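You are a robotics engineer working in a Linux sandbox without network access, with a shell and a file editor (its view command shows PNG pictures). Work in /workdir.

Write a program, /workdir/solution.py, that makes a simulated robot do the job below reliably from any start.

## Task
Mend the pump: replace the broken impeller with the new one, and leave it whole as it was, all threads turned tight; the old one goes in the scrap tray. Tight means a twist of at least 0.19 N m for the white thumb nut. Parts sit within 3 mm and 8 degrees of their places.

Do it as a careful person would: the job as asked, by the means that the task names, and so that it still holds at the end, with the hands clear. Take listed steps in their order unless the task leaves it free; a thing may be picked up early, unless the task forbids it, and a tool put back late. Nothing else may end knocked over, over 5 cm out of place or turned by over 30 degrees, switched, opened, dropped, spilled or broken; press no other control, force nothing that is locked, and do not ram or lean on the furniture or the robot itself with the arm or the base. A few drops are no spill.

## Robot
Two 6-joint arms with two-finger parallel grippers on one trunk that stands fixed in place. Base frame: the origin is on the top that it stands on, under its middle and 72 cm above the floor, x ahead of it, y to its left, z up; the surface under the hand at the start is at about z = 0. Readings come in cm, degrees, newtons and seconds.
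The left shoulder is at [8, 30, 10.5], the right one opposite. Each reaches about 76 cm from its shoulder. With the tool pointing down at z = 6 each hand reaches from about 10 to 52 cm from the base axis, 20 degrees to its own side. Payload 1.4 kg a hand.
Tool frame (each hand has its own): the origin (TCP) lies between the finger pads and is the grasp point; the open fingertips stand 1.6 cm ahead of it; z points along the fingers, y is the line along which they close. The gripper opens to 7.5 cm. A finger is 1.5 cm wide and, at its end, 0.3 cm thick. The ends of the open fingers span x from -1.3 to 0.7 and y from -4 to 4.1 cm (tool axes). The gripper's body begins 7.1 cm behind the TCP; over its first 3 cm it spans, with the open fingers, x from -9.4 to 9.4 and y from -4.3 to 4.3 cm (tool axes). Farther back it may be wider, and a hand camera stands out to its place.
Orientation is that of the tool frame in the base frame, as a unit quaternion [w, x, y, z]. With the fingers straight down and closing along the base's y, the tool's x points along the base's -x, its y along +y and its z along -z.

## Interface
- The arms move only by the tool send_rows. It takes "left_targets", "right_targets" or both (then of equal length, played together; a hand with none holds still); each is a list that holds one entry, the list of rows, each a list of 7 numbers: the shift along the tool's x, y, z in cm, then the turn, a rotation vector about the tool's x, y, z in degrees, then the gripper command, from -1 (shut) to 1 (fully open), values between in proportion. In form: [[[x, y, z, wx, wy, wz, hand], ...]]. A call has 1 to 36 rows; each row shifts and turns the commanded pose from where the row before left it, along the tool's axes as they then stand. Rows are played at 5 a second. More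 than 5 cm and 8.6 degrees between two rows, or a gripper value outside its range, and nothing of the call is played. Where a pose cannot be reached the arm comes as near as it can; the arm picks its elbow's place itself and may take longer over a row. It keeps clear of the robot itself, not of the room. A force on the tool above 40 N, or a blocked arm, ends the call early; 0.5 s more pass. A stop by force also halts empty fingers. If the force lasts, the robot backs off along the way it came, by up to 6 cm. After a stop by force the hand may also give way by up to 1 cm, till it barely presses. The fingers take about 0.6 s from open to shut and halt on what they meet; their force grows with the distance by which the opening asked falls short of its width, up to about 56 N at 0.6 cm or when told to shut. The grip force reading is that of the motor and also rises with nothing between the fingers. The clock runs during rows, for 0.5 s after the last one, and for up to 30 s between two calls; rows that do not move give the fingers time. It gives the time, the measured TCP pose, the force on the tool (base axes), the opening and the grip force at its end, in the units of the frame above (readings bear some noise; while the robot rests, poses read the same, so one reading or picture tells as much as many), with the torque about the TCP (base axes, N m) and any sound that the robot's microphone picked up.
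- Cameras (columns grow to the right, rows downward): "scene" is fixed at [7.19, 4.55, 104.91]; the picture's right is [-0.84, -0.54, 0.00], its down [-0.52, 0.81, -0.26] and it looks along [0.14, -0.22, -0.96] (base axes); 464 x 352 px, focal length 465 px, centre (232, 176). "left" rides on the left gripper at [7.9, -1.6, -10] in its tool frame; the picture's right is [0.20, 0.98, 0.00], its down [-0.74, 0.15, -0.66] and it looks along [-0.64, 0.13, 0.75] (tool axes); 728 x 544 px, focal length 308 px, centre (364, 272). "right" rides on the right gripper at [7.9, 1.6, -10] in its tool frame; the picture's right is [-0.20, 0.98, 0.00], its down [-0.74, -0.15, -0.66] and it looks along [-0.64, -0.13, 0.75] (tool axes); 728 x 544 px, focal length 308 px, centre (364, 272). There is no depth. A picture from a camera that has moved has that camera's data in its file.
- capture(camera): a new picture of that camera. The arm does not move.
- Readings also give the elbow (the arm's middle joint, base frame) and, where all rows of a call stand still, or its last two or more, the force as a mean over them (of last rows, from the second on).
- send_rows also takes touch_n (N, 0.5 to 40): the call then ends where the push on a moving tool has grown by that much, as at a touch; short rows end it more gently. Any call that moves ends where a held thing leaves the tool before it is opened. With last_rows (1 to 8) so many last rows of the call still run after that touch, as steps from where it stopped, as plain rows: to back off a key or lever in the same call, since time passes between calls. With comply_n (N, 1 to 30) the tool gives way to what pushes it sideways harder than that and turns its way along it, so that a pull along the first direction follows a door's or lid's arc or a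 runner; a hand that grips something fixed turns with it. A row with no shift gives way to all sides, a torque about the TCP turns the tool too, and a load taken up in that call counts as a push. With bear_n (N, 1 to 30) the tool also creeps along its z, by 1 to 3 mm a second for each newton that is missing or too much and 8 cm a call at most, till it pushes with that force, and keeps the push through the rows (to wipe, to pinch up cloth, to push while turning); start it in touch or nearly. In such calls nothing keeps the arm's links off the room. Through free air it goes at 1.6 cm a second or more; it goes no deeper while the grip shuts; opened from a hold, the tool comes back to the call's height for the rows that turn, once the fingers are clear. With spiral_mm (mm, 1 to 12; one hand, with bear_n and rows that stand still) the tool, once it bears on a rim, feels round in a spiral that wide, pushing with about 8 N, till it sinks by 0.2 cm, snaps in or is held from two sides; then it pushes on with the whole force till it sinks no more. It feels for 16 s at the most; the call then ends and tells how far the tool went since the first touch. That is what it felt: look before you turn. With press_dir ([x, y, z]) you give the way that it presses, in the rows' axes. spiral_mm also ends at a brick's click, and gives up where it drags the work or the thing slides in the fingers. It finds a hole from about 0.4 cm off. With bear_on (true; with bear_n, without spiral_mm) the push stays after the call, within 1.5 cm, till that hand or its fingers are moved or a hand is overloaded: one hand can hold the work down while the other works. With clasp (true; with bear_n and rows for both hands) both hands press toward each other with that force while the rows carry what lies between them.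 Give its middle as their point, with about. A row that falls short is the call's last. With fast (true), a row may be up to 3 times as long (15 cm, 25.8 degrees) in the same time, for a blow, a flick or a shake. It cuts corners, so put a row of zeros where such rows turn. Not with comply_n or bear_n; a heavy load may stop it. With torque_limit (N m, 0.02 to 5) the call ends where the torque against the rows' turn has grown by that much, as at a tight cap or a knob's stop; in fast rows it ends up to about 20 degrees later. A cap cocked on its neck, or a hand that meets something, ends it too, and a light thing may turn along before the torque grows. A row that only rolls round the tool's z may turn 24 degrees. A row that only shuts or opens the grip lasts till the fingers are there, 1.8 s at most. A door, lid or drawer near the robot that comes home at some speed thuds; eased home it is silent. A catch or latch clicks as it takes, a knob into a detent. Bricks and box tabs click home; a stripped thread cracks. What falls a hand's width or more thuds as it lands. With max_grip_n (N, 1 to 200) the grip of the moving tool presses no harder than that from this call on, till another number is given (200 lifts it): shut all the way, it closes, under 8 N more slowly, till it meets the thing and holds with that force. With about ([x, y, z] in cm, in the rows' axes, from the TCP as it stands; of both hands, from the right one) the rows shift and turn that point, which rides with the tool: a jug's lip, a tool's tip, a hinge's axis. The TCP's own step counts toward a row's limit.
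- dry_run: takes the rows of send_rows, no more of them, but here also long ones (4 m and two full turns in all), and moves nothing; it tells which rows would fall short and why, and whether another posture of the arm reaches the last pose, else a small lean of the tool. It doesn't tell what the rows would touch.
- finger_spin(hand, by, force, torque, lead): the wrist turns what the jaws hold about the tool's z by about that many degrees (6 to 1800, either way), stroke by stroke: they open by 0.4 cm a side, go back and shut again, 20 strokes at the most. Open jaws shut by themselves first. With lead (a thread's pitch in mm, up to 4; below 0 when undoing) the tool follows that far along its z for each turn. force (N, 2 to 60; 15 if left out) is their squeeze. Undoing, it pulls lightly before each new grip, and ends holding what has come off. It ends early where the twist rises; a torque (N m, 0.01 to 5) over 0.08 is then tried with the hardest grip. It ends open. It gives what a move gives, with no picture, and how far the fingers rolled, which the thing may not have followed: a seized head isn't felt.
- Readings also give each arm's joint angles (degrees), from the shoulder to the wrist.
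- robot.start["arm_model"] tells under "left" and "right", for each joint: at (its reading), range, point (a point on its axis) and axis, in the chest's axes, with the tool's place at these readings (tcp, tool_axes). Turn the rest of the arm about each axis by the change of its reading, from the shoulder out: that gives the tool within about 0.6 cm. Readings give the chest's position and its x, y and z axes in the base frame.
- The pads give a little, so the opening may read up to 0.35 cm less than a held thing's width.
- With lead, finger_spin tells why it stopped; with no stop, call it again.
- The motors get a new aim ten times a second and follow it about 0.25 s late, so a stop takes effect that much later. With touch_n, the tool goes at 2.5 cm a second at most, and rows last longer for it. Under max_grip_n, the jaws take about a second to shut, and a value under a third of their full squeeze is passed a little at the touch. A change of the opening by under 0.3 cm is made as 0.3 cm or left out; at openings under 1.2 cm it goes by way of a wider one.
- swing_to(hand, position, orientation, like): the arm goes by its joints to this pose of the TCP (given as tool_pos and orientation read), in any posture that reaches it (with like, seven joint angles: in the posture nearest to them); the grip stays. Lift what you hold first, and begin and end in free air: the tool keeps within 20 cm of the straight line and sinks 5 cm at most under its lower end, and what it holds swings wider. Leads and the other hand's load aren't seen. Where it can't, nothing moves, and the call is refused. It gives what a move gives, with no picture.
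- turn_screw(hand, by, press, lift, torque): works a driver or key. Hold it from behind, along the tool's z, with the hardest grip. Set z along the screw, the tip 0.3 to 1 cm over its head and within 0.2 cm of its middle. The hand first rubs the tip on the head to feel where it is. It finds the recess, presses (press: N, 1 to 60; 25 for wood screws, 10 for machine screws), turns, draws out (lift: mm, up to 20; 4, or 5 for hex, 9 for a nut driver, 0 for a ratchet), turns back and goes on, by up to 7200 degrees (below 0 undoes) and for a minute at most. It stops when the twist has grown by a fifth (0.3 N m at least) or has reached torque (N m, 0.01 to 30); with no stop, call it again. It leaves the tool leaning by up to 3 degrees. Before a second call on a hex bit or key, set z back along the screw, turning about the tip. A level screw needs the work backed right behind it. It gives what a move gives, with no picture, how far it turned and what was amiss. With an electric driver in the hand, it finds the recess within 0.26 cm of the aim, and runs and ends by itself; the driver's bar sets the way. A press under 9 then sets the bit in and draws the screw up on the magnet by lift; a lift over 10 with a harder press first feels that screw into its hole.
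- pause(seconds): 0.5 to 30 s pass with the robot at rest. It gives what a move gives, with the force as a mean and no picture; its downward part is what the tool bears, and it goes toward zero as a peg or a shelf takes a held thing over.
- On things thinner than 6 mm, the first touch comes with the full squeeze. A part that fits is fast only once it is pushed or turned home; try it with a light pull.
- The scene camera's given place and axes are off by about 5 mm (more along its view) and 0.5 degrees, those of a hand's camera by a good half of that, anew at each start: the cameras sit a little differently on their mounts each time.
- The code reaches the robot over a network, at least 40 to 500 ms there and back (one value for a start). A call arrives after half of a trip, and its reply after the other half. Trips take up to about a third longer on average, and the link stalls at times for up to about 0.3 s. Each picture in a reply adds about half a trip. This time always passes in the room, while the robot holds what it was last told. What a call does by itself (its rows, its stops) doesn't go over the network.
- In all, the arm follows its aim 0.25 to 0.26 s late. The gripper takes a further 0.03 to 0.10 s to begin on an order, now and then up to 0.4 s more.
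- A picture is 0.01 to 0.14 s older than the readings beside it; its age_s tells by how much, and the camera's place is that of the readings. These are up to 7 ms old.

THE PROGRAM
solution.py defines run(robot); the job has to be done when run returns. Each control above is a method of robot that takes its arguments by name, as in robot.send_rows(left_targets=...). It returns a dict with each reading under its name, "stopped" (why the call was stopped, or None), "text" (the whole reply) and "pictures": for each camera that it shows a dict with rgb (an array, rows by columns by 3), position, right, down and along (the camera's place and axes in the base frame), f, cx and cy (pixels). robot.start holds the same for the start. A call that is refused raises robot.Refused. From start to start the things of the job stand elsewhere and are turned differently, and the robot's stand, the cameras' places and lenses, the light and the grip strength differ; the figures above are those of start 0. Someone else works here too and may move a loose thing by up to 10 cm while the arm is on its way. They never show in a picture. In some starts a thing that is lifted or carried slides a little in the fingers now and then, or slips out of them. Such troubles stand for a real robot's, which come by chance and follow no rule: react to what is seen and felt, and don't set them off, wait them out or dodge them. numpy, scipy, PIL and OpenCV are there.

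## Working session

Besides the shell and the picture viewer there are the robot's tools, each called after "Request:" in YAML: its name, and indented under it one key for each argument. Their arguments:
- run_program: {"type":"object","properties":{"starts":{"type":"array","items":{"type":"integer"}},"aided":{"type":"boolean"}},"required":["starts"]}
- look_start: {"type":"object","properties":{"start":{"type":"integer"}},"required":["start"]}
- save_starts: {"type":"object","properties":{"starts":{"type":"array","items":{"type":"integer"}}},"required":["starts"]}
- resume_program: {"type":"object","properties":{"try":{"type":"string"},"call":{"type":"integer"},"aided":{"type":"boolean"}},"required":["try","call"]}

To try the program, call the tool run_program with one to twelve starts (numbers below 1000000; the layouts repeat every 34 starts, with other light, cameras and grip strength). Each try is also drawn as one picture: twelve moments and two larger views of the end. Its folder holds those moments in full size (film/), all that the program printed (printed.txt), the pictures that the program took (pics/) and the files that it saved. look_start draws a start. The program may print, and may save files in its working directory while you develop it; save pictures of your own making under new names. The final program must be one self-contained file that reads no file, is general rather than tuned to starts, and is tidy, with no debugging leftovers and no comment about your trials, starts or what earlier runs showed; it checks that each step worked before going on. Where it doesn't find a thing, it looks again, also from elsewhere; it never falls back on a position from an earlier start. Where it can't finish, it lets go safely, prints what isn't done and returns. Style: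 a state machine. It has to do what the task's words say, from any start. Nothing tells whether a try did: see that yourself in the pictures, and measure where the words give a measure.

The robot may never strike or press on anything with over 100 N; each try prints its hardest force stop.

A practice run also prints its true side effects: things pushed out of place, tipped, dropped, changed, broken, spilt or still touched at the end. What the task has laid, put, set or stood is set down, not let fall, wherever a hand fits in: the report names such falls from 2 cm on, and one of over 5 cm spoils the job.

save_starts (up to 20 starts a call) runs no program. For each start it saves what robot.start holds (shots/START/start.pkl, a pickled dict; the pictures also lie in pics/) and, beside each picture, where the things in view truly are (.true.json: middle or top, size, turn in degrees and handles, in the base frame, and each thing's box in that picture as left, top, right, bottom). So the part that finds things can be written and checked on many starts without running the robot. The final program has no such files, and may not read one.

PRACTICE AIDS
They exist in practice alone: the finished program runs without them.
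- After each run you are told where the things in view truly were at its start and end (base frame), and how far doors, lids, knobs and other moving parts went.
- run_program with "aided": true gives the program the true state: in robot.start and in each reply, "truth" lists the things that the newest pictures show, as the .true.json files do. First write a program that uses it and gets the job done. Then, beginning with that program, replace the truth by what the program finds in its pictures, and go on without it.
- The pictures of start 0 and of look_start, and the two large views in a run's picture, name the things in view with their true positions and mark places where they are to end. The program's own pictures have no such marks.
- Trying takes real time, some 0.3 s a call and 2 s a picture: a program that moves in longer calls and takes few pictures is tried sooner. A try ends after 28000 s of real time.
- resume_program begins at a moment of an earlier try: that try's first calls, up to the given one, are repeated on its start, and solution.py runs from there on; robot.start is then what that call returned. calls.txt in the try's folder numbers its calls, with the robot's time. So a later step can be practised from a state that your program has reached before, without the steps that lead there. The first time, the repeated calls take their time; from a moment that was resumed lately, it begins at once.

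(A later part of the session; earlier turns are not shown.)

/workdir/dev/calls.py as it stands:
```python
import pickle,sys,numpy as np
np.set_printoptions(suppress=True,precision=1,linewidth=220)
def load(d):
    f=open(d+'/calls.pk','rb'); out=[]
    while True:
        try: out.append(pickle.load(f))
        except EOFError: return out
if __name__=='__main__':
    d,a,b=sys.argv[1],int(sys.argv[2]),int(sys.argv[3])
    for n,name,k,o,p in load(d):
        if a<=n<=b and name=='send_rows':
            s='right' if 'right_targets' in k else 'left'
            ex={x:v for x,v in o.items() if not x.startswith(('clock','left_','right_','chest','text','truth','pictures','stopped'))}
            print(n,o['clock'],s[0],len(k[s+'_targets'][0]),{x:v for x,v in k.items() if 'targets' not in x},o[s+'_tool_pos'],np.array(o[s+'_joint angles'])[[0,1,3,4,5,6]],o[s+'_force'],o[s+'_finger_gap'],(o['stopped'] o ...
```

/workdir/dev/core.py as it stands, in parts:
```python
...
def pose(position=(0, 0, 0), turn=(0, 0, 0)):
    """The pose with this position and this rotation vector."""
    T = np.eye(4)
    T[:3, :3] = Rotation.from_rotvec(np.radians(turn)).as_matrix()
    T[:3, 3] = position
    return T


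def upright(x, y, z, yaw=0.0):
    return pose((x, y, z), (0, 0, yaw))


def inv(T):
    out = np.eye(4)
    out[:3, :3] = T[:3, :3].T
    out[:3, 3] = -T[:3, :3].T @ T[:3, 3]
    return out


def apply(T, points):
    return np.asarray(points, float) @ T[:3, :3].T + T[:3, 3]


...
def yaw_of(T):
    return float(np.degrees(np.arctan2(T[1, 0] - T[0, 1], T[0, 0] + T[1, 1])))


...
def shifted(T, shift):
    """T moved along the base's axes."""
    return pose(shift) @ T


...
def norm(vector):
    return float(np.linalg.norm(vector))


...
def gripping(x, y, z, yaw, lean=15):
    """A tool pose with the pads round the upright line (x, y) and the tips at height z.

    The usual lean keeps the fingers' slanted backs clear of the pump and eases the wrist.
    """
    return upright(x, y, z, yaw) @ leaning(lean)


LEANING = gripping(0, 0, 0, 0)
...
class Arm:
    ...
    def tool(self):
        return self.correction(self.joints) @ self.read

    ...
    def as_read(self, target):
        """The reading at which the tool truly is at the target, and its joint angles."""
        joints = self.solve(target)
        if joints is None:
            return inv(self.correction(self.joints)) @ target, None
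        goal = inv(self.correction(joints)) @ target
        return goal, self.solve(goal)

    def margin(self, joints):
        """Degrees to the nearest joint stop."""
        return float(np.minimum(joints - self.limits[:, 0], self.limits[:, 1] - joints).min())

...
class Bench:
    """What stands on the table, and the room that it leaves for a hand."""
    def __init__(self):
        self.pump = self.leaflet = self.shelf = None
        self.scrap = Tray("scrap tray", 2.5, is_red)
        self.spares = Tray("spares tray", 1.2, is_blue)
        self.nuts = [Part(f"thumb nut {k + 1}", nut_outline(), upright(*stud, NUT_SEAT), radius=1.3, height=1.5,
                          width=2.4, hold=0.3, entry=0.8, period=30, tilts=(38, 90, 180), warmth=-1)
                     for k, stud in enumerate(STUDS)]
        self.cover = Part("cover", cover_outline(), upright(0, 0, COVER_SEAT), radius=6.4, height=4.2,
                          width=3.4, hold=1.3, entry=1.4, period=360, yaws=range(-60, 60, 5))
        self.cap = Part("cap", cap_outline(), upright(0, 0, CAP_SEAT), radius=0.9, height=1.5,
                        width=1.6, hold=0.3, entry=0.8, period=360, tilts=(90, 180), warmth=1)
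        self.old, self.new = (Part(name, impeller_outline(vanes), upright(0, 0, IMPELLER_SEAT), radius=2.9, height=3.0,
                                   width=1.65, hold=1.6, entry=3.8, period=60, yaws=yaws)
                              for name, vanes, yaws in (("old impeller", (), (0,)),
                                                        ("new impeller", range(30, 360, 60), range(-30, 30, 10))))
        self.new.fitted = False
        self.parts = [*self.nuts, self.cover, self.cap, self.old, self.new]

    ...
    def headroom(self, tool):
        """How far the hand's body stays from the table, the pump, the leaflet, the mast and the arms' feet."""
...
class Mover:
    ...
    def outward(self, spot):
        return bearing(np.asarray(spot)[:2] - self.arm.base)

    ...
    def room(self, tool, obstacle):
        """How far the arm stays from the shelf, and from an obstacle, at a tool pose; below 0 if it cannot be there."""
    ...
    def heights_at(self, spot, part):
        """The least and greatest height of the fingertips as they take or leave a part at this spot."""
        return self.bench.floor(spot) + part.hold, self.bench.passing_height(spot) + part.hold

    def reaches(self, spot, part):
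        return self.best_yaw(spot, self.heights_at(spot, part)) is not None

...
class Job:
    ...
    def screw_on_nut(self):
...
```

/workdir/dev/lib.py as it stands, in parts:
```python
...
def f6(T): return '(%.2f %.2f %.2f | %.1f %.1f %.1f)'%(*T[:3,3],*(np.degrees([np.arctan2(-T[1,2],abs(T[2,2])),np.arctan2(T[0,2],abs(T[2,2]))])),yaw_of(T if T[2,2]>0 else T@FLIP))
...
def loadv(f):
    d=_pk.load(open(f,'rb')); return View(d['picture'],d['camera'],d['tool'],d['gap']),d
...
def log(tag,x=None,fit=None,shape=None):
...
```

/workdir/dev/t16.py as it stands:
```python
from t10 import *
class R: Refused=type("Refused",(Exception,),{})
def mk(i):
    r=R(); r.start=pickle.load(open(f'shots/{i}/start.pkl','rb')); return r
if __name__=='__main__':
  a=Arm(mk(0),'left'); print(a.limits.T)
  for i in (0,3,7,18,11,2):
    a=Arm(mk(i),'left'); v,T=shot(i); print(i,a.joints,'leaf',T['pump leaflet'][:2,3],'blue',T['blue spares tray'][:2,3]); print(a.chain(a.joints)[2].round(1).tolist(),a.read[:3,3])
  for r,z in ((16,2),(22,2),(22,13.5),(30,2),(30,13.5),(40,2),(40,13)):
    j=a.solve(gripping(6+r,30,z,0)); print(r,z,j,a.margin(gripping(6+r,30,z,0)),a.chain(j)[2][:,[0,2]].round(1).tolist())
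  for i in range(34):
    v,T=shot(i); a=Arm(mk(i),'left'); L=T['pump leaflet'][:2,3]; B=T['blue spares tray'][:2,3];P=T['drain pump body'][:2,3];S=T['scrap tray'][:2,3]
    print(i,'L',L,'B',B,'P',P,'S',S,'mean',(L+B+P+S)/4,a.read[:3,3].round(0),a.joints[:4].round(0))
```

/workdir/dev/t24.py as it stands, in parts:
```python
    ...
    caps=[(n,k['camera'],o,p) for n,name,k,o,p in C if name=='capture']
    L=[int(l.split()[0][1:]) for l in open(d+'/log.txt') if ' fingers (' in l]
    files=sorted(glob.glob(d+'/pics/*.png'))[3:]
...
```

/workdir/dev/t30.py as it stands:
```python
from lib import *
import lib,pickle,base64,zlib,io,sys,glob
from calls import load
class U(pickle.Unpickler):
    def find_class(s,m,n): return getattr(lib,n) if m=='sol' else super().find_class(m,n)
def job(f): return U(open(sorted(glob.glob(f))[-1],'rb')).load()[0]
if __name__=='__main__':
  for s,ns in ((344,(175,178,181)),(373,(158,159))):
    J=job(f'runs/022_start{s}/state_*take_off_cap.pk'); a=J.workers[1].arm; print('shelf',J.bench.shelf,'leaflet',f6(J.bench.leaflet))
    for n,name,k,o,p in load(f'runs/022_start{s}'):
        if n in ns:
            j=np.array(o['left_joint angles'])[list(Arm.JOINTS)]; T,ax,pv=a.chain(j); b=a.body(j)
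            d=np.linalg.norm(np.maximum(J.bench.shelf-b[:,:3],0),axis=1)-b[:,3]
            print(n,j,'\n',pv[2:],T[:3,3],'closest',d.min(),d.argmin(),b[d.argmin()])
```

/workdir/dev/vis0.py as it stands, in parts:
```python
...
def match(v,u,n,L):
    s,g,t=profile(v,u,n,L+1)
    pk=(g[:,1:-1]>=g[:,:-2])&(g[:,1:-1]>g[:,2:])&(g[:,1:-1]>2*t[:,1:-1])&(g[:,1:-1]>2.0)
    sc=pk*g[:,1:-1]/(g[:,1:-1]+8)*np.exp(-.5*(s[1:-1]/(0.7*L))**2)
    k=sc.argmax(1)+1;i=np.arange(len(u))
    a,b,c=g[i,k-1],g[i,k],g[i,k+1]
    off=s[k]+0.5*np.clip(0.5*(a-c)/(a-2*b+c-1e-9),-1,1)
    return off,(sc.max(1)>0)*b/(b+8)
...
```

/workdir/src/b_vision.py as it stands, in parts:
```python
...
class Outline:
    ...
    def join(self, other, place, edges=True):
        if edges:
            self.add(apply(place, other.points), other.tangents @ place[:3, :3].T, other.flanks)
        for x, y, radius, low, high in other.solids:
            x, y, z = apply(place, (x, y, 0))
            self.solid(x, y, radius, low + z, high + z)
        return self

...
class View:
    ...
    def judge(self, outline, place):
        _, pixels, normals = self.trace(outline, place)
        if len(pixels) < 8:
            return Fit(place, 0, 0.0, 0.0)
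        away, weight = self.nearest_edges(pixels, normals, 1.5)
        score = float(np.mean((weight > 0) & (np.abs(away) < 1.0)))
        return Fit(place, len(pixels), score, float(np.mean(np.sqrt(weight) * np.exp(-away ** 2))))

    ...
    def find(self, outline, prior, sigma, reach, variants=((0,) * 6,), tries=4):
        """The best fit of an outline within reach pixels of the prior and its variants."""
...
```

View /tmp/m2.png

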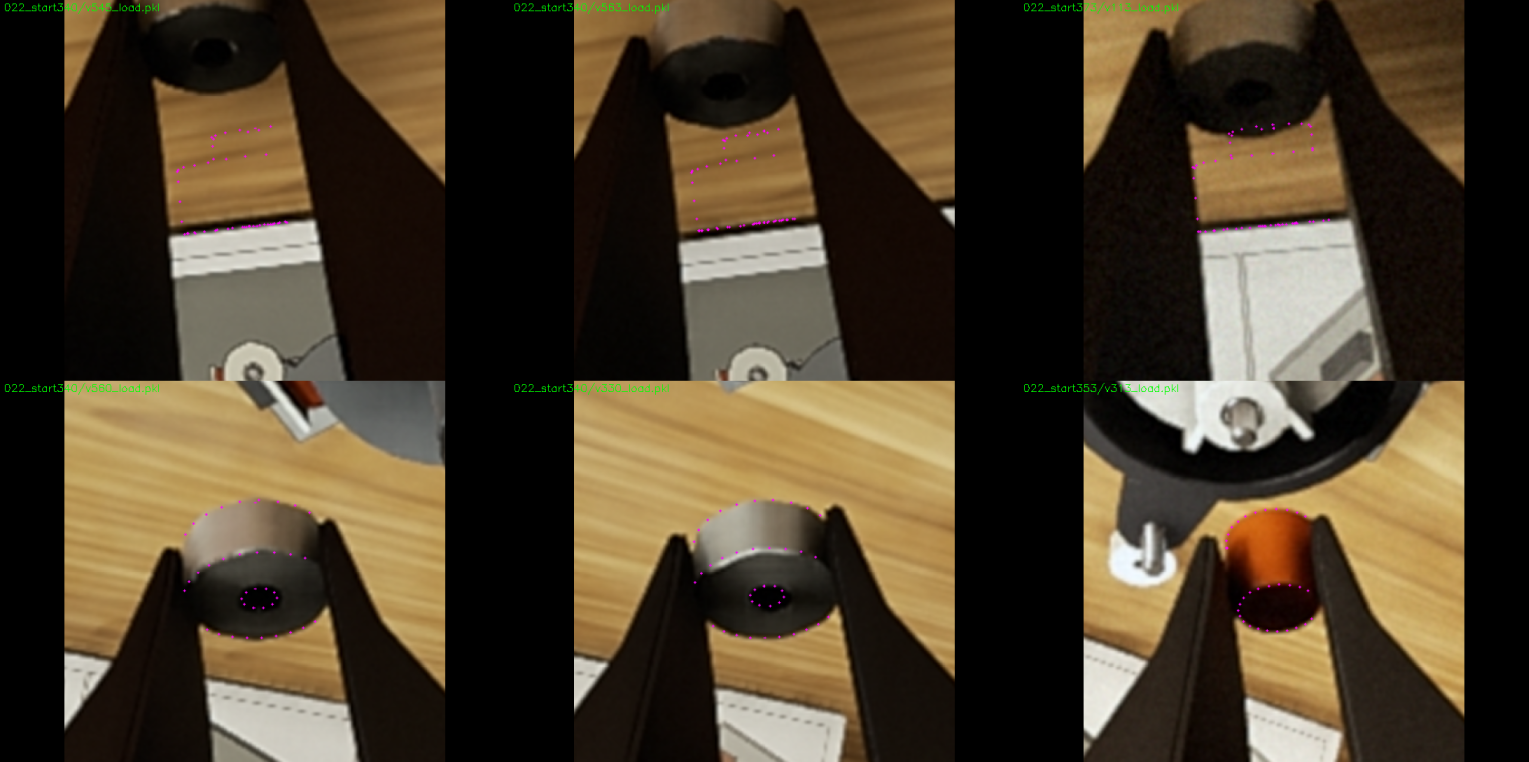

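```bash
cd /workdir && cat > dev/t35.py <<'E'
from t30 import *
import re,os
num=r'(-?\d+\.?\d*)'
def P6(m):
    x,y,z,a,b,c=map(float,m); return pose((x,y,z),(a,b,0))@upright(0,0,0,c)
F6=r'\('+' '.join([num]*3)+r' \| '+' '.join([num]*3)+r'\)'
def data(pat):
    out=[]
    for d in sorted(glob.glob(pat)):
        calls={c[0]:c for c in load(d)}; L=open(d+'/log.txt').read().split('\n'); last=None; gripped=None; T=None
        truth={}; 
        for n in sorted(calls):
            if calls[n][3].get('truth'): T=calls[n][3]['truth']
            truth[n]=T
        for i,l in enumerate(L):
            m=re.match(r'  #(\d+) see (thumb nut|cap|cover|new impeller|old impeller|pump)[^(]*'+F6,l)
            if m: last=(m[2],P6(m.groups()[2:])) 
            m=re.match(r'  #(\d+) t=\S+ shut '+F6,l)
            if m:
                gripped=None
                if last[0]!='pump':
                    B=Bench(); part={'thumb nut':B.nuts[0],'cap':B.cap,'cover':B.cover,'new impeller':B.new,'old impeller':B.old}[last[0]]
                    h=inv(P6(m.groups()[1:])@LEANING)@last[1]; h[1,3]-=apply(h,(0,0,part.hold+.6))[1]; gripped=(part,h,last[1][2,3])
            if ' touch ' in l or 'stroke' in l: gripped=None
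            m=re.match(r'  #(\d+) see load',l)
            if m and gripped and os.path.exists(f'{d}/v{int(m[1]):03d}_pump.pkl'):
                n=int(m[1]); v,_=loadv(f'{d}/v{n:03d}_load.pkl'); P=loadv(f'{d}/v{n:03d}_pump.pkl')[1]['P']; part=gripped[0]
                est=apply(v.tool@gripped[1],(0,0,part.height/2))
                body=[t for t in truth[n] if 'body' in t['name']]
                key={'thumb':'nut','cap':'cap','cover':'cover','new':'new','old':'broken'}[part.name.split()[0]]
                c=[t for t in truth[n] if key in t['name'] and 'centre' in t and 'goal' not in t['name']]
                if not body or not c: continue
                Tp=upright(*body[0]['centre'][:2],0,body[0]['yaw']); Tp=Tp@upright(0,0,0,yaw_of(P)-yaw_of(Tp))
                pts=[apply(P@inv(Tp),t['centre']) for t in c]; p=min(pts,key=lambda p:norm(p-est))
                out.append(dict(d=d[5:],n=n,v=v,part=part,gripped=gripped[1],z0=gripped[2],true=p))
    return out
if __name__=='__main__':
    D=[x for x in data('runs/022_start*') if x['part'].small]; print(len(D))
    def sight(x):
        s=apply(x['v'].tool@x['gripped'],x['part'].outline.middle)-x['v'].eye; return s/norm(s)
    def along(x,ds): return [(*(sight(x)*d),0,0,0) for d in ds]
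    E={'prior':lambda x,v,o,p:v.judge(o,p),
       'floor':lambda x,v,o,p:v.judge(o,shifted(p,sight(x)*x['z0']/-sight(x)[2])),
       'firm':lambda x,v,o,p:v.find(o,p,(.2,.2,.06,.3,.3,1),10),
       'rigid':lambda x,v,o,p:v.find(o,p,(.3,.3,.02,.3,.3,1),10),
       'rigidfloor':lambda x,v,o,p:v.find(o,shifted(p,sight(x)*x['z0']/-sight(x)[2]),(.3,.3,.02,.3,.3,1),10),
       'mid':lambda x,v,o,p:v.find(o,p,(.3,.3,.15,.3,.3,1),10,along(x,(-.5,-.25,0,.25,.5))),
       'free':lambda x,v,o,p:v.find(o,p,(.5,.5,.5,.3,.3,1),10,along(x,(-.5,-.25,0,.25,.5))),
       'tilt':lambda x,v,o,p:v.find(o,p,(.5,.5,.5,4,4,1),10,along(x,(-.5,-.25,0,.25,.5)))}
    for kind in('thumb','cap'):
      S=[x for x in D if x['part'].name.startswith(kind)]; print(kind,len(S),'z0',np.mean([x['z0'] for x in S]),np.std([x['z0'] for x in S]))
      for k,f in E.items():
        R=[]
        for x in S:
            fit=f(x,x['v'],x['part'].outline,x['v'].tool@x['gripped']); e=apply(fit.place,(0,0,.75))-x['true']; G=x['v'].tool@inv(LEANING)
            R.append([*(G[:3,:3].T@e),fit.support])
        R=np.array(R); h=np.hypot(R[:,0],R[:,1]); print(f'  {k:10s} mean',R.mean(0),'sd',R.std(0)[:3],'horiz rms %.2f p90 %.2f max %.2f'%(np.sqrt((h**2).mean()),np.percentile(h,90),h.max()))
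E
python3 dev/t35.py
```

```text
111
thumb 77 z0 0.04506493506493508 0.11957308667156093
  prior      mean [-0.1 -0.   0.1  0.3] sd [0.2 0.1 0.1] horiz rms 0.20 p90 0.31 max 0.41
  floor      mean [-0.  -0.   0.   0.3] sd [0.2 0.1 0.2] horiz rms 0.23 p90 0.37 max 0.58
  firm       mean [-0.1  0.   0.1  0.5] sd [0.2 0.1 0.1] horiz rms 0.20 p90 0.29 max 0.37
  rigid      mean [-0.1  0.   0.1  0.5] sd [0.2 0.1 0.1] horiz rms 0.21 p90 0.31 max 0.41
  rigidfloor mean [-0.  -0.   0.   0.5] sd [0.2 0.1 0.2] horiz rms 0.23 p90 0.34 max 0.53
  mid        mean [-0.   0.   0.   0.6] sd [0.2 0.1 0.1] horiz rms 0.18 p90 0.26 max 0.38
  free       mean [0.  0.  0.  0.6] sd [0.1 0.1 0.1] horiz rms 0.17 p90 0.26 max 0.51
  tilt       mean [0.  0.  0.  0.6] sd [0.1 0.1 0.1] horiz rms 0.15 p90 0.21 max 0.38
cap 34 z0 0.1629411764705882 0.10265674992175755
  prior      mean [-0.3  0.   0.2  0.3] sd [0.2 0.  0.1] horiz rms 0.30 p90 0.43 max 0.52
  floor      mean [-0.1  0.   0.   0.3] sd [0.1 0.  0.1] horiz rms 0.14 p90 0.26 max 0.30
  firm       mean [-0.2  0.1  0.2  0.5] sd [0.1 0.  0.1] horiz rms 0.29 p90 0.41 max 0.49
  rigid      mean [-0.2  0.1  0.2  0.5] sd [0.1 0.  0.1] horiz rms 0.29 p90 0.42 max 0.49
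  rigidfloor mean [-0.1  0.   0.   0.5] sd [0.1 0.  0.1] horiz rms 0.16 p90 0.27 max 0.31
  mid        mean [-0.2  0.1  0.1  0.5] sd [0.1 0.  0.1] horiz rms 0.27 p90 0.38 max 0.48
  free       mean [-0.1  0.   0.   0.5] sd [0.1 0.  0.1] horiz rms 0.16 p90 0.26 max 0.33
  tilt       mean [-0.2  0.   0.1  0.6] sd [0.1 0.  0.1] horiz rms 0.20 p90 0.30 max 0.34
```

```bash
cd /workdir && grep -n -B7 -A9 "nut 2 slipped out" runs/022_start372/log.txt | cut -c1-230; grep -n -B6 -A4 "cover slipped out" runs/022_start372/log.txt | cut -c1-230; echo; grep -n "berth" runs/022_start60/log.txt; grep -n "see thumb\| touch " runs/022_start60/log.txt | cut -c1-170; grep -h "slipped" runs/0{17,18,19,20,22}*/log.txt | sort | uniq -c
```

```text
283-== screw_on_nut #376 t=865.1
284-  #379   warmth (-0.02, 0.59)
285-  #379 see thumb nut 2 0.83 n=60 (11.81 4.58 -0.09 | 0.0 0.0 -179.9) | nut[13.5,4.8,0.8]y-102t0
286-  #381   warmth (-0.01, 0.62)
287-  #381 see thumb nut 2 0.73 n=60 (11.77 4.61 -0.07 | 0.0 0.0 -179.9) | nut[13.5,4.8,0.8]y-102t0
288-  #385 t=879.1 shut (11.84 4.74 0.20 | 0.0 -0.3 160.8) lag=[0.47 0.48 0.02] F=[-0.7 -0.5 -0.1] Tz=0.03 gap=2.34   | nut[13.5,4.9,0.8]y-102t0
289-  #387 t=882.8 dropped (15.89 0.17 13.45 | 0.1 0.3 127.2) lag=[0. 0. 0.] F=[ 0.6  1.1 -1.2] Tz=0.04 gap=0.0 stopped in row 9 (right hand): the held thing left the tool; the comma  | 
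290:screw_on_nut: the thumb nut 2 slipped out of the fingers
291-== back_off #387 t=882.8
292-== put_in_order #389 t=884.9
293-  #392   made out [(0.6, 0, array([2.7, 5.4])), (0.6, 0, array([2.7, 5.4])), (0.6, 0, array([2.7, 5.4])), (0.59, 180, array([2.5, 5.7])), (0.59, 180, array([2.5, 5.7])), (0.59, 180, array([2.5, 5.7]))]
294-  #392   warmth (-0.02, 0.5)
295-  #392 see search 0.73 n=60 (2.66 5.44 -0.00 | 0.0 0.0 146.5) | nut[3.9,5.8,0.8]y-87t180
296-== screw_on_nut #392 t=890.2
297-screw_on_nut: the thumb nut 2 is out of reach
298-== back_off #395 t=901.4
299-== put_in_order #395 t=901.4
201-  #262 proud [ 0.   -0.03  0.03 -0.    0.13 -0.  ]
202-== fit_cover #262 t=642.9
203-  #265 see cover 0.93 n=189 (34.64 -19.16 -0.13 | -0.2 -0.1 173.1) | cover[35.8,-19.9,2.1]y174t0
204-  #267 see cover 0.87 n=160 (34.58 -19.18 -0.09 | -0.4 -0.0 172.9) | cover[35.8,-19.9,2.1]y174t0
205-  #269 t=654.0 shut (34.57 -19.11 1.10 | 0.1 0.2 20.4) lag=[ 0.03 -0.45  0.7 ] F=[0.8 0.4 2.1] Tz=0.02 gap=3.38   | cover[35.8,-19.9,2.1]y174t0
206-  #271 t=657.7 dropped (31.55 -15.68 12.06 | 0.3 -0.2 28.3) lag=[0. 0. 0.] F=[ 0.8  0.5 -2.1] Tz=0.03 gap=0.0 stopped in row 8 (right hand): the held thing left the tool; the comma  | 
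207:fit_cover: the cover slipped out of the fingers
208-== back_off #271 t=657.7
209-== put_in_order #272 t=658.7
210-  #275   made out [(0.81, 0, array([ 33.9, -16.8])), (0.81, 0, array([ 33.9, -16.8])), (0.55, 0, array([ 33.9, -16.8])), (0.18, 0, array([  5.1, -24.7])), (0.17, 0, array([  5.1, -24.7])), (0.17, 0, array([  5. , -24.7]))]
211-  #275 see search 1.00 n=199 (33.87 -16.84 -0.05 | 0.2 -0.1 -171.8) | cover[35.5,-17.6,2.1]y-171t0

19:  #12 berth [30.  2.]
20:  #12 berth [33.  15.5]
21:  #12 berth [18. -1.]
22:  #12 berth [28.5 23. ]
23:  #12 berth [12. -4.]
48:  #47 t=155.2 touch (32.83 15.89 0.23 | 0.4 0.1 -67.5) lag=[0. 0. 0.] F=[ 2.6 -1.5  2. ] Tz=0.0 gap=2.39 stopped in row 13 (left hand): the force on the tool changed b
50:  #49 see thumb nut 1 0.82 n=60 (32.91 15.62 -0.05 | 0.0 0.0 -67.5) | nut[32.4,15.4,0.8]y-94t0
75:  #84 t=280.4 touch (17.68 -0.97 0.27 | -0.4 0.3 -10.6) lag=[0. 0. 0.] F=[ 1.7 -2.2  2.6] Tz=-0.02 gap=2.37 stopped in row 13 (left hand): the force on the tool change
77:  #86 see thumb nut 2 0.88 n=60 (17.83 -0.99 -0.00 | -0.0 -0.0 -10.6) | nut[17.0,-1.1,0.8]y-61t0
102:  #121 t=404.8 touch (27.99 23.50 -0.01 | 0.2 0.1 -55.6) lag=[0. 0. 0.] F=[ 1.7 -1.5  3.2] Tz=0.02 gap=2.37 stopped in row 14 (left hand): the force on the tool chang
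104:  #123 see thumb nut 3 0.71 n=59 (28.26 23.08 -0.25 | 0.0 0.0 -55.6) | nut[27.7,23.0,0.8]y-66t0
115:  #137 t=438.0 touch (30.09 1.82 1.57 | -0.5 -0.4 -88.8) lag=[0. 0. 0.] F=[-2.3  2.7 -1. ] Tz=0.02 gap=3.41 stopped in row 13 (left hand): the force on the tool chang
260:  #283 t=817.0 touch (12.33 -3.88 0.73 | 0.4 -1.0 -159.8) lag=[0. 0. 0.] F=[-0.3  1.   0. ] Tz=0.01 gap=1.59 stopped in row 11 (left hand): the force on the tool chan
      1 fit_cover: the cover slipped out of the fingers
      1 screw_on_nut: the thumb nut 2 slipped out of the fingers
      1 take_off_nut: the thumb nut 1 slipped out of the fingers
```

```bash
cd /workdir && grep -n -B12 -A3 "does not go home" runs/022_start373/log.txt | cut -c1-220; grep -n -B32 "does not get tight" runs/022_start373/log.txt | cut -c1-170 | awk 'NR<12 || NR%4==0'; grep -n -A16 "does not get tight" runs/022_start373/log.txt | cut -c1-170
```

```text
231-  #332 see load 0.81 n=154 (34.59 -16.37 9.57 | -0.5 -0.2 -80.1) | body[33.1,-16.4,5.2]y-81t0 new[33.1,-16.5,8.0]y-140t0 cover[34.1,-16.3,11.7]y-80t1 cap[33.1,-16.4,10.3]y-80t0
232-  #332   firm (0.66, 0.67, array([0.  , 0.02, 0.03, 0.55, 0.09, 0.75]))
233-  #332 see pump 0.62 n=89 (34.71 -16.20 -0.08 | -0.2 0.2 -80.8) | body[33.1,-16.4,5.2]y-81t0 new[33.1,-16.5,8.0]y-140t0 cover[34.1,-16.3,11.7]y-80t1 cap[33.1,-16.4,10.3]y-80t0
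234-  #332 lined (array([ 0.18, -0.17,  1.74,  0.07, -0.51,  0.65]), 771.1)
235-  #333 t=775.2 press (34.37 -16.52 10.60 | -1.1 -0.5 28.3) lag=[0. 0. 0.] F=[ 1.7 -0.2  6.5] Tz=0.03 gap=3.37  {'hardest press of base, trunk or arm so far': '44 N', 'stops so far': 4} | body[33.1,-16.4,5.2]y-81t0 ne
236-  #333 height 1.48
237-  #334 t=783.8 press (34.40 -16.27 9.91 | -2.1 -7.8 27.8) lag=[0. 0. 0.] F=[2.8 0.9 2.3] Tz=-0.02 gap=3.33 stopped in row 5 (right hand): it sank and bears again, or is held fro {'the right tool went since the first 
238-  #334 height 0.81
239-  #335 t=786.3 press (34.36 -16.31 9.87 | -2.1 -7.9 27.8) lag=[0. 0. 0.] F=[ 0.3 -1.3 11.6] Tz=0.05 gap=3.33  {'hardest press of base, trunk or arm so far': '44 N', 'stops so far': 4} | body[33.1,-16.4,5.2]y-81t0 new
240-  #335 height 0.77
241-  #336 t=803.2 press (34.37 -16.31 9.86 | -1.9 -8.0 27.3) lag=[0. 0. 0.] F=[-2.7 -2.9  8.4] Tz=0.09 gap=3.33  {'the right tool went since the first touch': [-0.01, -0.01, -0.01], 'hardest press of base, trunk or arm 
242-  #336 height 0.76
243:fit_cover: the cover does not go home
244-== back_off #336 t=803.2
245-== put_in_order #337 t=806.1
246-  #339 see load 0.84 n=154 (19.54 -4.15 3.63 | -0.5 0.6 -45.1) | cover[18.9,-3.9,5.6]y-45t1
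340-  #486 t=1107.0 twist (39.57 -15.96 8.70 | -0.2 0.6 30.2) lag=[0.19 0.   0.11] F=[-0.1  0.2  0.1] Tz=0.04 gap=2.38  {'hardest press of base, trunk or arm so far': '44
341-  #487 t=1108.1 twist (39.57 -16.02 8.71 | -0.1 0.6 27.2) lag=[0.18 0.06 0.11] F=[3.5 2.2 1.8] Tz=0.09 gap=2.38  {'hardest press of base, trunk or arm so far': '44 N'
342-  #488 t=1109.2 twist (39.57 -15.99 8.70 | -0.0 0.7 24.4) lag=[0.18 0.03 0.12] F=[-1.   0.8  0.9] Tz=0.06 gap=2.38  {'hardest press of base, trunk or arm so far': '44
343-  #489 t=1110.3 twist (39.54 -15.96 8.72 | 0.0 0.6 21.4) lag=[ 0.21 -0.    0.1 ] F=[1.5 0.9 0. ] Tz=0.07 gap=2.38  {'hardest press of base, trunk or arm so far': '44 
344-  #490 t=1111.4 twist (39.49 -15.87 8.71 | 0.1 0.6 18.4) lag=[ 0.26 -0.08  0.12] F=[ 0.2  0.2 -0.7] Tz=0.06 gap=2.38  {'hardest press of base, trunk or arm so far': '
345-  #491 t=1112.5 twist (39.51 -15.91 8.71 | 0.0 0.6 15.4) lag=[ 0.24 -0.04  0.12] F=[0.6 0.5 0.9] Tz=0.06 gap=2.38  {'hardest press of base, trunk or arm so far': '44 
346-  #492 t=1113.6 twist (39.50 -15.91 8.71 | 0.0 0.6 12.4) lag=[ 0.24 -0.05  0.12] F=[3.8 3.  1.8] Tz=0.09 gap=2.38  {'hardest press of base, trunk or arm so far': '44 
347-  #493 t=1114.8 twist (39.52 -15.92 8.70 | 0.1 0.7 9.5) lag=[ 0.22 -0.03  0.13] F=[-2.   1.   0.1] Tz=0.09 gap=2.38  {'hardest press of base, trunk or arm so far': '4
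348-  #494 t=1115.8 twist (39.51 -15.86 8.71 | 0.1 0.6 6.5) lag=[ 0.23 -0.09  0.12] F=[-5.2 -1.4  0.8] Tz=0.09 gap=2.38  {'hardest press of base, trunk or arm so far': '4
349-  #495 t=1117.0 twist (39.51 -15.86 8.73 | 0.0 0.6 3.4) lag=[ 0.24 -0.08  0.1 ] F=[-2.1  0.9  0.9] Tz=0.08 gap=2.38  {'hardest press of base, trunk or arm so far': '4
350-  #496 t=1118.1 twist (39.51 -15.86 8.73 | 0.2 0.6 0.5) lag=[ 0.23 -0.09  0.1 ] F=[-0.4  1.5  0.1] Tz=0.08 gap=2.38  {'hardest press of base, trunk or arm so far': '4
351-  #497 t=1119.2 twist (39.52 -15.79 8.72 | 0.3 0.7 -2.8) lag=[ 0.22 -0.16  0.11] F=[-4.3 -1.3 -1.3] Tz=0.08 gap=2.38  {'hardest press of base, trunk or arm so far': '
355-  #501 t=1123.6 twist (39.52 -15.69 8.69 | 0.4 0.8 -14.6) lag=[ 0.21 -0.25  0.14] F=[-4.2 -1.  -0.3] Tz=0.12 gap=2.38  {'hardest press of base, trunk or arm so far': 
359-  #505 t=1128.0 twist (39.54 -15.55 8.67 | 0.9 0.5 -26.7) lag=[ 0.18 -0.38  0.16] F=[-2.5 -1.3 -0.2] Tz=0.09 gap=2.38  {'hardest press of base, trunk or arm so far': 
363-  #509 t=1132.4 twist (39.58 -15.49 8.69 | 1.0 0.7 -38.8) lag=[ 0.14 -0.43  0.14] F=[-4.3 -0.6 -0.4] Tz=0.08 gap=2.38  {'hardest press of base, trunk or arm so far': 
367-  #513 t=1136.9 twist (39.66 -15.45 8.66 | 1.3 0.6 -51.2) lag=[ 0.07 -0.47  0.18] F=[-5.6 -0.4 -1.7] Tz=0.06 gap=2.38  {'hardest press of base, trunk or arm so far': 
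371-  #517 t=1141.3 twist (39.65 -15.36 8.68 | 1.4 0.3 -62.8) lag=[ 0.07 -0.54  0.18] F=[-0.6  0.2  0.5] Tz=0.1 gap=2.38  {'hardest press of base, trunk or arm so far': '
372:screw_on_nut: thumb nut 1 does not get tight
373-== back_off #517 t=1141.3
374-== put_in_order #519 t=1145.6
375-== screw_on_nut #519 t=1145.6
376-  #522 see pump 0.65 n=205 (34.51 -16.46 0.01 | -0.1 -0.3 -82.6) | body[33.1,-16.4,5.2]y-83t0 new[33.2,-16.4,8.0]y-137t0 cover[34.1,-16.2,10.0]y-82t0 cap[33.1,-16.4,1
377-  #526 see pump 0.72 n=216 (34.39 -16.27 0.01 | 0.9 0.2 -82.7) | body[33.1,-16.4,5.2]y-83t0 new[33.2,-16.4,8.0]y-137t0 cover[34.1,-16.2,10.0]y-82t0 cap[33.1,-16.4,10.
378-  #528 t=1163.5 stroke (39.80 -15.65 8.85 | 0.6 0.1 -62.3) lag=[-0.04 -0.15  0.04] F=[-0.7 -0.3  0.1] Tz=0.07 gap=2.38  {'hardest press of base, trunk or arm so far':
379-  #530 t=1171.9 stroke (39.74 -15.75 8.85 | 0.3 0.0 -17.9) lag=[0. 0. 0.] F=[3.2 3.2 2.8] Tz=-0.32 gap=2.38 stopped in row 18 (right hand): the torque grew by the amo
380-  #530 undone 93
381-  #531 t=1175.1 stroke (39.93 -15.88 8.84 | -0.5 -0.7 43.3) lag=[-0.15  0.05 -0.02] F=[3.6 0.5 4.4] Tz=0.26 gap=2.38  {'hardest press of base, trunk or arm so far': '
382-  #532 t=1176.2 twist (39.91 -15.84 8.85 | -0.6 -0.6 40.0) lag=[-0.14  0.01 -0.02] F=[-0.7 -2.1 -0.2] Tz=0.36 gap=2.38  {'hardest press of base, trunk or arm so far':
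383-  #533 t=1177.3 twist (39.93 -15.85 8.83 | -0.6 -0.7 37.4) lag=[-0.16  0.02  0.01] F=[-3.  -2.4  0.2] Tz=0.44 gap=2.38  {'hardest press of base, trunk or arm so far':
384-  #535 see pump 0.71 n=194 (34.56 -16.35 -0.06 | 0.1 -0.4 -82.4) | body[33.2,-16.4,5.2]y-83t0 new[33.2,-16.4,8.0]y-137t0 cover[34.1,-16.2,10.0]y-82t0 cap[33.2,-16.4,1
385-  #535 see seated 0.75 n=60 (39.88 -15.70 8.45 | -0.0 0.4 -82.4) | nut[38.5,-15.7,9.2]y-55t0
386-  #535 proud [ 0.05  0.02  0.01 -0.44  0.03  0.  ]
387-== screw_on_nut #535 t=1179.8
388-screw_on_nut: the thumb nut 2 is out of reach
```

```bash
cd /workdir && cat > dev/t36.py <<'E'
from t30 import *
f=sorted(glob.glob('runs/022_start373/state_*screw_on_nut.pk'))[-1]; J=job(f); w=J.main; B=J.bench; n=B.nuts[1]
print(f,f6(B.pump),n.spot,n.berth,w.heights_at(n.spot,n),w.reaches(n.spot,n))
seat=B.pump@n.seat; print(seat[:3,3],norm(seat[:2,3]-w.arm.base))
for roll in range(-100,101,20):
    r=[]
    for spot,z in ((n.spot,.3),(n.spot,13.8),(seat[:2,3],8.8),(seat[:2,3],13.8)):
        T=gripping(*spot,z,w.outward(spot)+roll); j=w.arm.as_read(T)[1]
        r.append((round(B.headroom(T),1),None if j is None else round(w.arm.margin(j),1),round(w.room(T,w.other.waiting),1)))
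    print(roll,r)
E
python3 dev/t36.py; cat dev/mock.py; grep -n "thumb nut 1" runs/022_start340/log.txt | head -3 | cut -c1-200; ls runs/022_start372/*.txt runs/022_start372/*.json 2>/dev/null
```

```text
runs/022_start373/state_591_screw_on_nut.pk (34.50 -16.36 -0.06 | 0.0 0.0 -82.4) [ 22.7 -16.3] [ 22.5 -16. ] (0.3, 13.8) False
[ 31.2 -12.1   8.4] 30.921522794104597
-100 [(0.2, 20.0, -9.0), (9.5, -2.7, -9.0), (5.6, 9.1, 21.7), (9.5, -2.4, -9.0)]
-80 [(0.2, 34.3, -9.0), (9.3, 2.3, -9.0), (5.6, 14.7, 23.8), (9.5, 3.2, -9.0)]
-60 [(0.8, 37.5, -9.0), (7.5, 7.0, 31.3), (5.6, 20.1, 27.6), (9.5, 8.6, 27.2)]
-40 [(0.8, 36.1, -9.0), (7.2, 10.9, 31.5), (5.0, 24.4, 27.9), (9.5, 13.0, 27.5)]
-20 [(0.0, 35.2, -9.0), (7.2, 13.4, 31.7), (5.0, 27.3, 28.0), (9.3, 15.8, 27.7)]
0 [(0.2, 34.9, -9.0), (7.2, 14.3, 31.7), (4.5, 28.2, 28.2), (9.5, 16.8, 27.8)]
20 [(0.0, 35.2, -9.0), (7.2, 13.5, 31.4), (4.5, 27.3, 27.4), (9.1, 15.9, 27.3)]
40 [(0.4, 36.1, -9.0), (7.2, 10.9, 32.0), (4.5, 24.4, 27.8), (9.1, 13.0, 27.9)]
60 [(0.4, 37.5, -9.0), (7.5, 7.0, 31.9), (4.5, 20.1, 28.4), (9.1, 8.7, 28.0)]
80 [(-1.0, 33.7, -9.0), (9.1, 2.3, -9.0), (4.5, 14.7, 27.4), (9.1, 3.3, -9.0)]
100 [(-2.0, 13.0, -9.0), (9.1, -2.7, -9.0), (4.4, 9.1, 27.5), (9.1, -2.3, -9.0)]
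"""Offline control-flow check: perfect arm, perfect vision, crude contacts. usage: mock.py layouts..."""
import sys,os,io,time,traceback,contextlib
from t16 import *
import lib
lib.KEEP[0]=False; lib.checkpoint=lambda *a,**k:None
_log=[]
def mlog(tag,x=None,*a):
    _log.append((tag,x.state.__name__ if type(x).__name__=='Job' else ''))
lib.log=mlog
class Mock:
    Refused=type("Refused",(Exception,),{})
    def __init__(s,i,tight=True):
        s.start=mk(i).start; s.r=dict(s.start); s.t=0; s.n=0; s.tight=tight; s.held=False; s.notes=[]; s.minapart=99; s.minshelf=99
    def bind(s,job):
        s.job=job; s.W={w.arm.side:w for w in job.workers}; s.T={k:w.arm.read.copy() for k,w in s.W.items()}; s.J={k:w.arm.joints.copy() for k,w in s.W.items()}
    def capture(s,camera):
        p=dict(s.start['pictures'][camera]); s.t+=0.6; s.n+=1
        if camera!='scene':
            C=s.T[camera]@s.W[camera].arm.given_mount; p.update(position=C[:3,3],right=C[:3,0],down=C[:3,1],along=C[:3,2])
        return dict(s.r,pictures={camera:p})
    def send_rows(s,**k):
        side='left' if 'left_targets' in k else 'right'; rows=k[side+'_targets'][0]; w=s.W[side]; a=w.arm; b=s.job.bench; T=s.T[side]; s.n+=1
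        assert 1<=len(rows)<=36; m=3 if k.get('fast') else 1; stop=None; r={x:v for x,v in s.r.items() if 'out of reach' not in x}; gap=r[side+'_finger_gap']
        s.held&=side==s.job.main.arm.side; tq=0
        for row in rows:
            if norm(row[:3])>5*m or norm(row[3:6])>8.6*m: raise s.Refused('row too long')
            N=T@pose(row[:3],row[3:6]); j=a.solve(N); s.t+=0.2
            if j is None or a.margin(j)<0: r['out of reach']=1; s.notes.append(f'OOR {s.job.state.__name__} {side} {f6(N)} {j}'); break
            up=(N-T)[2,3]; P=w.load
            if P and k.get('touch_n') and up<0 and P.lowest(N@P.held)<b.floor((N@P.held)[:2,3]): stop='touch'; break
            if P is b.cap and k.get('touch_n') and up>0 and s.tight and not (s.held and k['touch_n']>25) and (N@P.held)[2,3]<9.9 and b.old.fitted: stop='touch'; break
            T=N; s.J[side]=j; o=s.W['left' if side=='right' else 'right']
            if b.shelf is not None and not w.arm.chain(j)[0][2,2]>-0.6: 
                sr=b.shelf_room(a.body(j))
                if sr<s.minshelf: s.minshelf=sr; s.where=[f.name for f in traceback.extract_stack()[-7:-3]]+[f6(T),int(np.argmin(np.linalg.norm(np.maximum(b.shelf-a.body(j)[:,:3],0),axis=1)-a.body(j)[:,3]))]
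            s.minapart=min(s.minapart,apart(a.body(j),o.arm.body(s.J[o.arm.side])))
            want=(row[6]+1)*3.75
            near=[p for p in b.parts if p is P or (p.fitted or p.place is not None) and norm(apply(b.pump@p.seat if p.fitted else p.place,(0,0,p.hold))-(T@inv(LEANING))[:3,3])<1.2] if b.pump is not None else []
            gap=max([want]+[p.width for p in near])
            for nut in b.nuts:
                if nut in near and nut.fitted and gap<2.5:
                    nut._u=getattr(nut,'_u',0)-row[5]*(-1)*(-1) if False else getattr(nut,'_u',0)+turn_of(T@inv(T@inv(pose(row[:3],row[3:6]))))[2]
                    tq=0.07+0.0135*max(-nut._u,0)
                    if k.get('torque_limit') and tq>k['torque_limit']: stop='torque'; nut._u=0
            if stop: break
        if k.get('bear_n'):
            if w.load:
                P=w.load; h=(T@P.held)[2,3]-P.seat[2,3]-b.pump[2,3]-(0.6 if P in b.nuts else 0); T=shifted(T,(0,0,-h)); P._u=2160-120
            else: T=shifted(T,(0,0,-1.2)); s.held=True
            s.J[side]=a.solve(T)
        s.T[side]=T; q=Rotation.from_matrix(T[:3,:3]).as_quat(); ja=np.zeros(7); ja[list(a.JOINTS)]=s.J[side]; s.t+=0.8
        r.update({side+'_tool_pos':T[:3,3],side+'_orientation':[q[3],*q[:3]],side+'_joint angles':ja,side+'_finger_gap':gap,side+'_wrist_torque':[0,0,tq],'stopped':stop,'clock':s.t,'text':''})
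        s.r=r; return r
good=lambda place:Fit(place,100,.9,.9)
View.find=lambda s,o,prior,*a,**k:good(prior)
View.locate=lambda s,o,prior,*a,**k:good(prior)
Bench.is_part=lambda *a:True
def comes_off(s):
    n=min(s.bench.nuts,key=lambda n:norm(s.stud(n)-s.grip[:3,3])); return getattr(n,'_u',0)>=2160
Fitter.comes_off=comes_off
def play(i,**k):
    R=Mock(i,**k); J=Job(R); R.bind(J); v,T=shot(i); b=J.bench
    def fp(view): b.pump=T['drain pump body']; return True
    def fl(view): b.leaflet=T['pump leaflet']@upright(0,0,0,90)@upright(-9.65,0,0); return True
    def ft(tray,n):
        def f(view): tray.place=upright(*T[n][:2,3],0,yaw_of(T[n])); return R.n>1 or i%2 or tray is b.spares
        return f
    b.find_pump,b.find_leaflet,b.scrap.find,b.spares.find=fp,fl,ft(b.scrap,'scrap tray'),ft(b.spares,'blue spares tray')
    out=io.StringIO(); t=time.time()
    try:
        with contextlib.redirect_stdout(out): J.run()
    except Exception: traceback.print_exc()
    print(i,f'sim {R.t:.0f}s calls {R.n} cpu {time.time()-t:.0f}s apart {R.minapart:.1f} shelf {R.minshelf:.1f}',out.getvalue().replace('\n',' | ')[:400],R.notes[:2],R.where if R.minshelf<2.3 else "",flush=True)
if __name__=='__main__':
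    for i in map(int,sys.argv[1:]): play(i)
51:  #46 see thumb nut 1 0.97 n=60 (35.93 -22.02 -0.11 | 0.0 -0.0 54.7) | nut[35.4,-21.5,0.8]y-102t0
286:  #314 pic thumb nut 1
287:screw_on_nut: the thumb nut 1 is not where it was
runs/022_start372/calls.txt
runs/022_start372/log.txt
runs/022_start372/printed.txt
```

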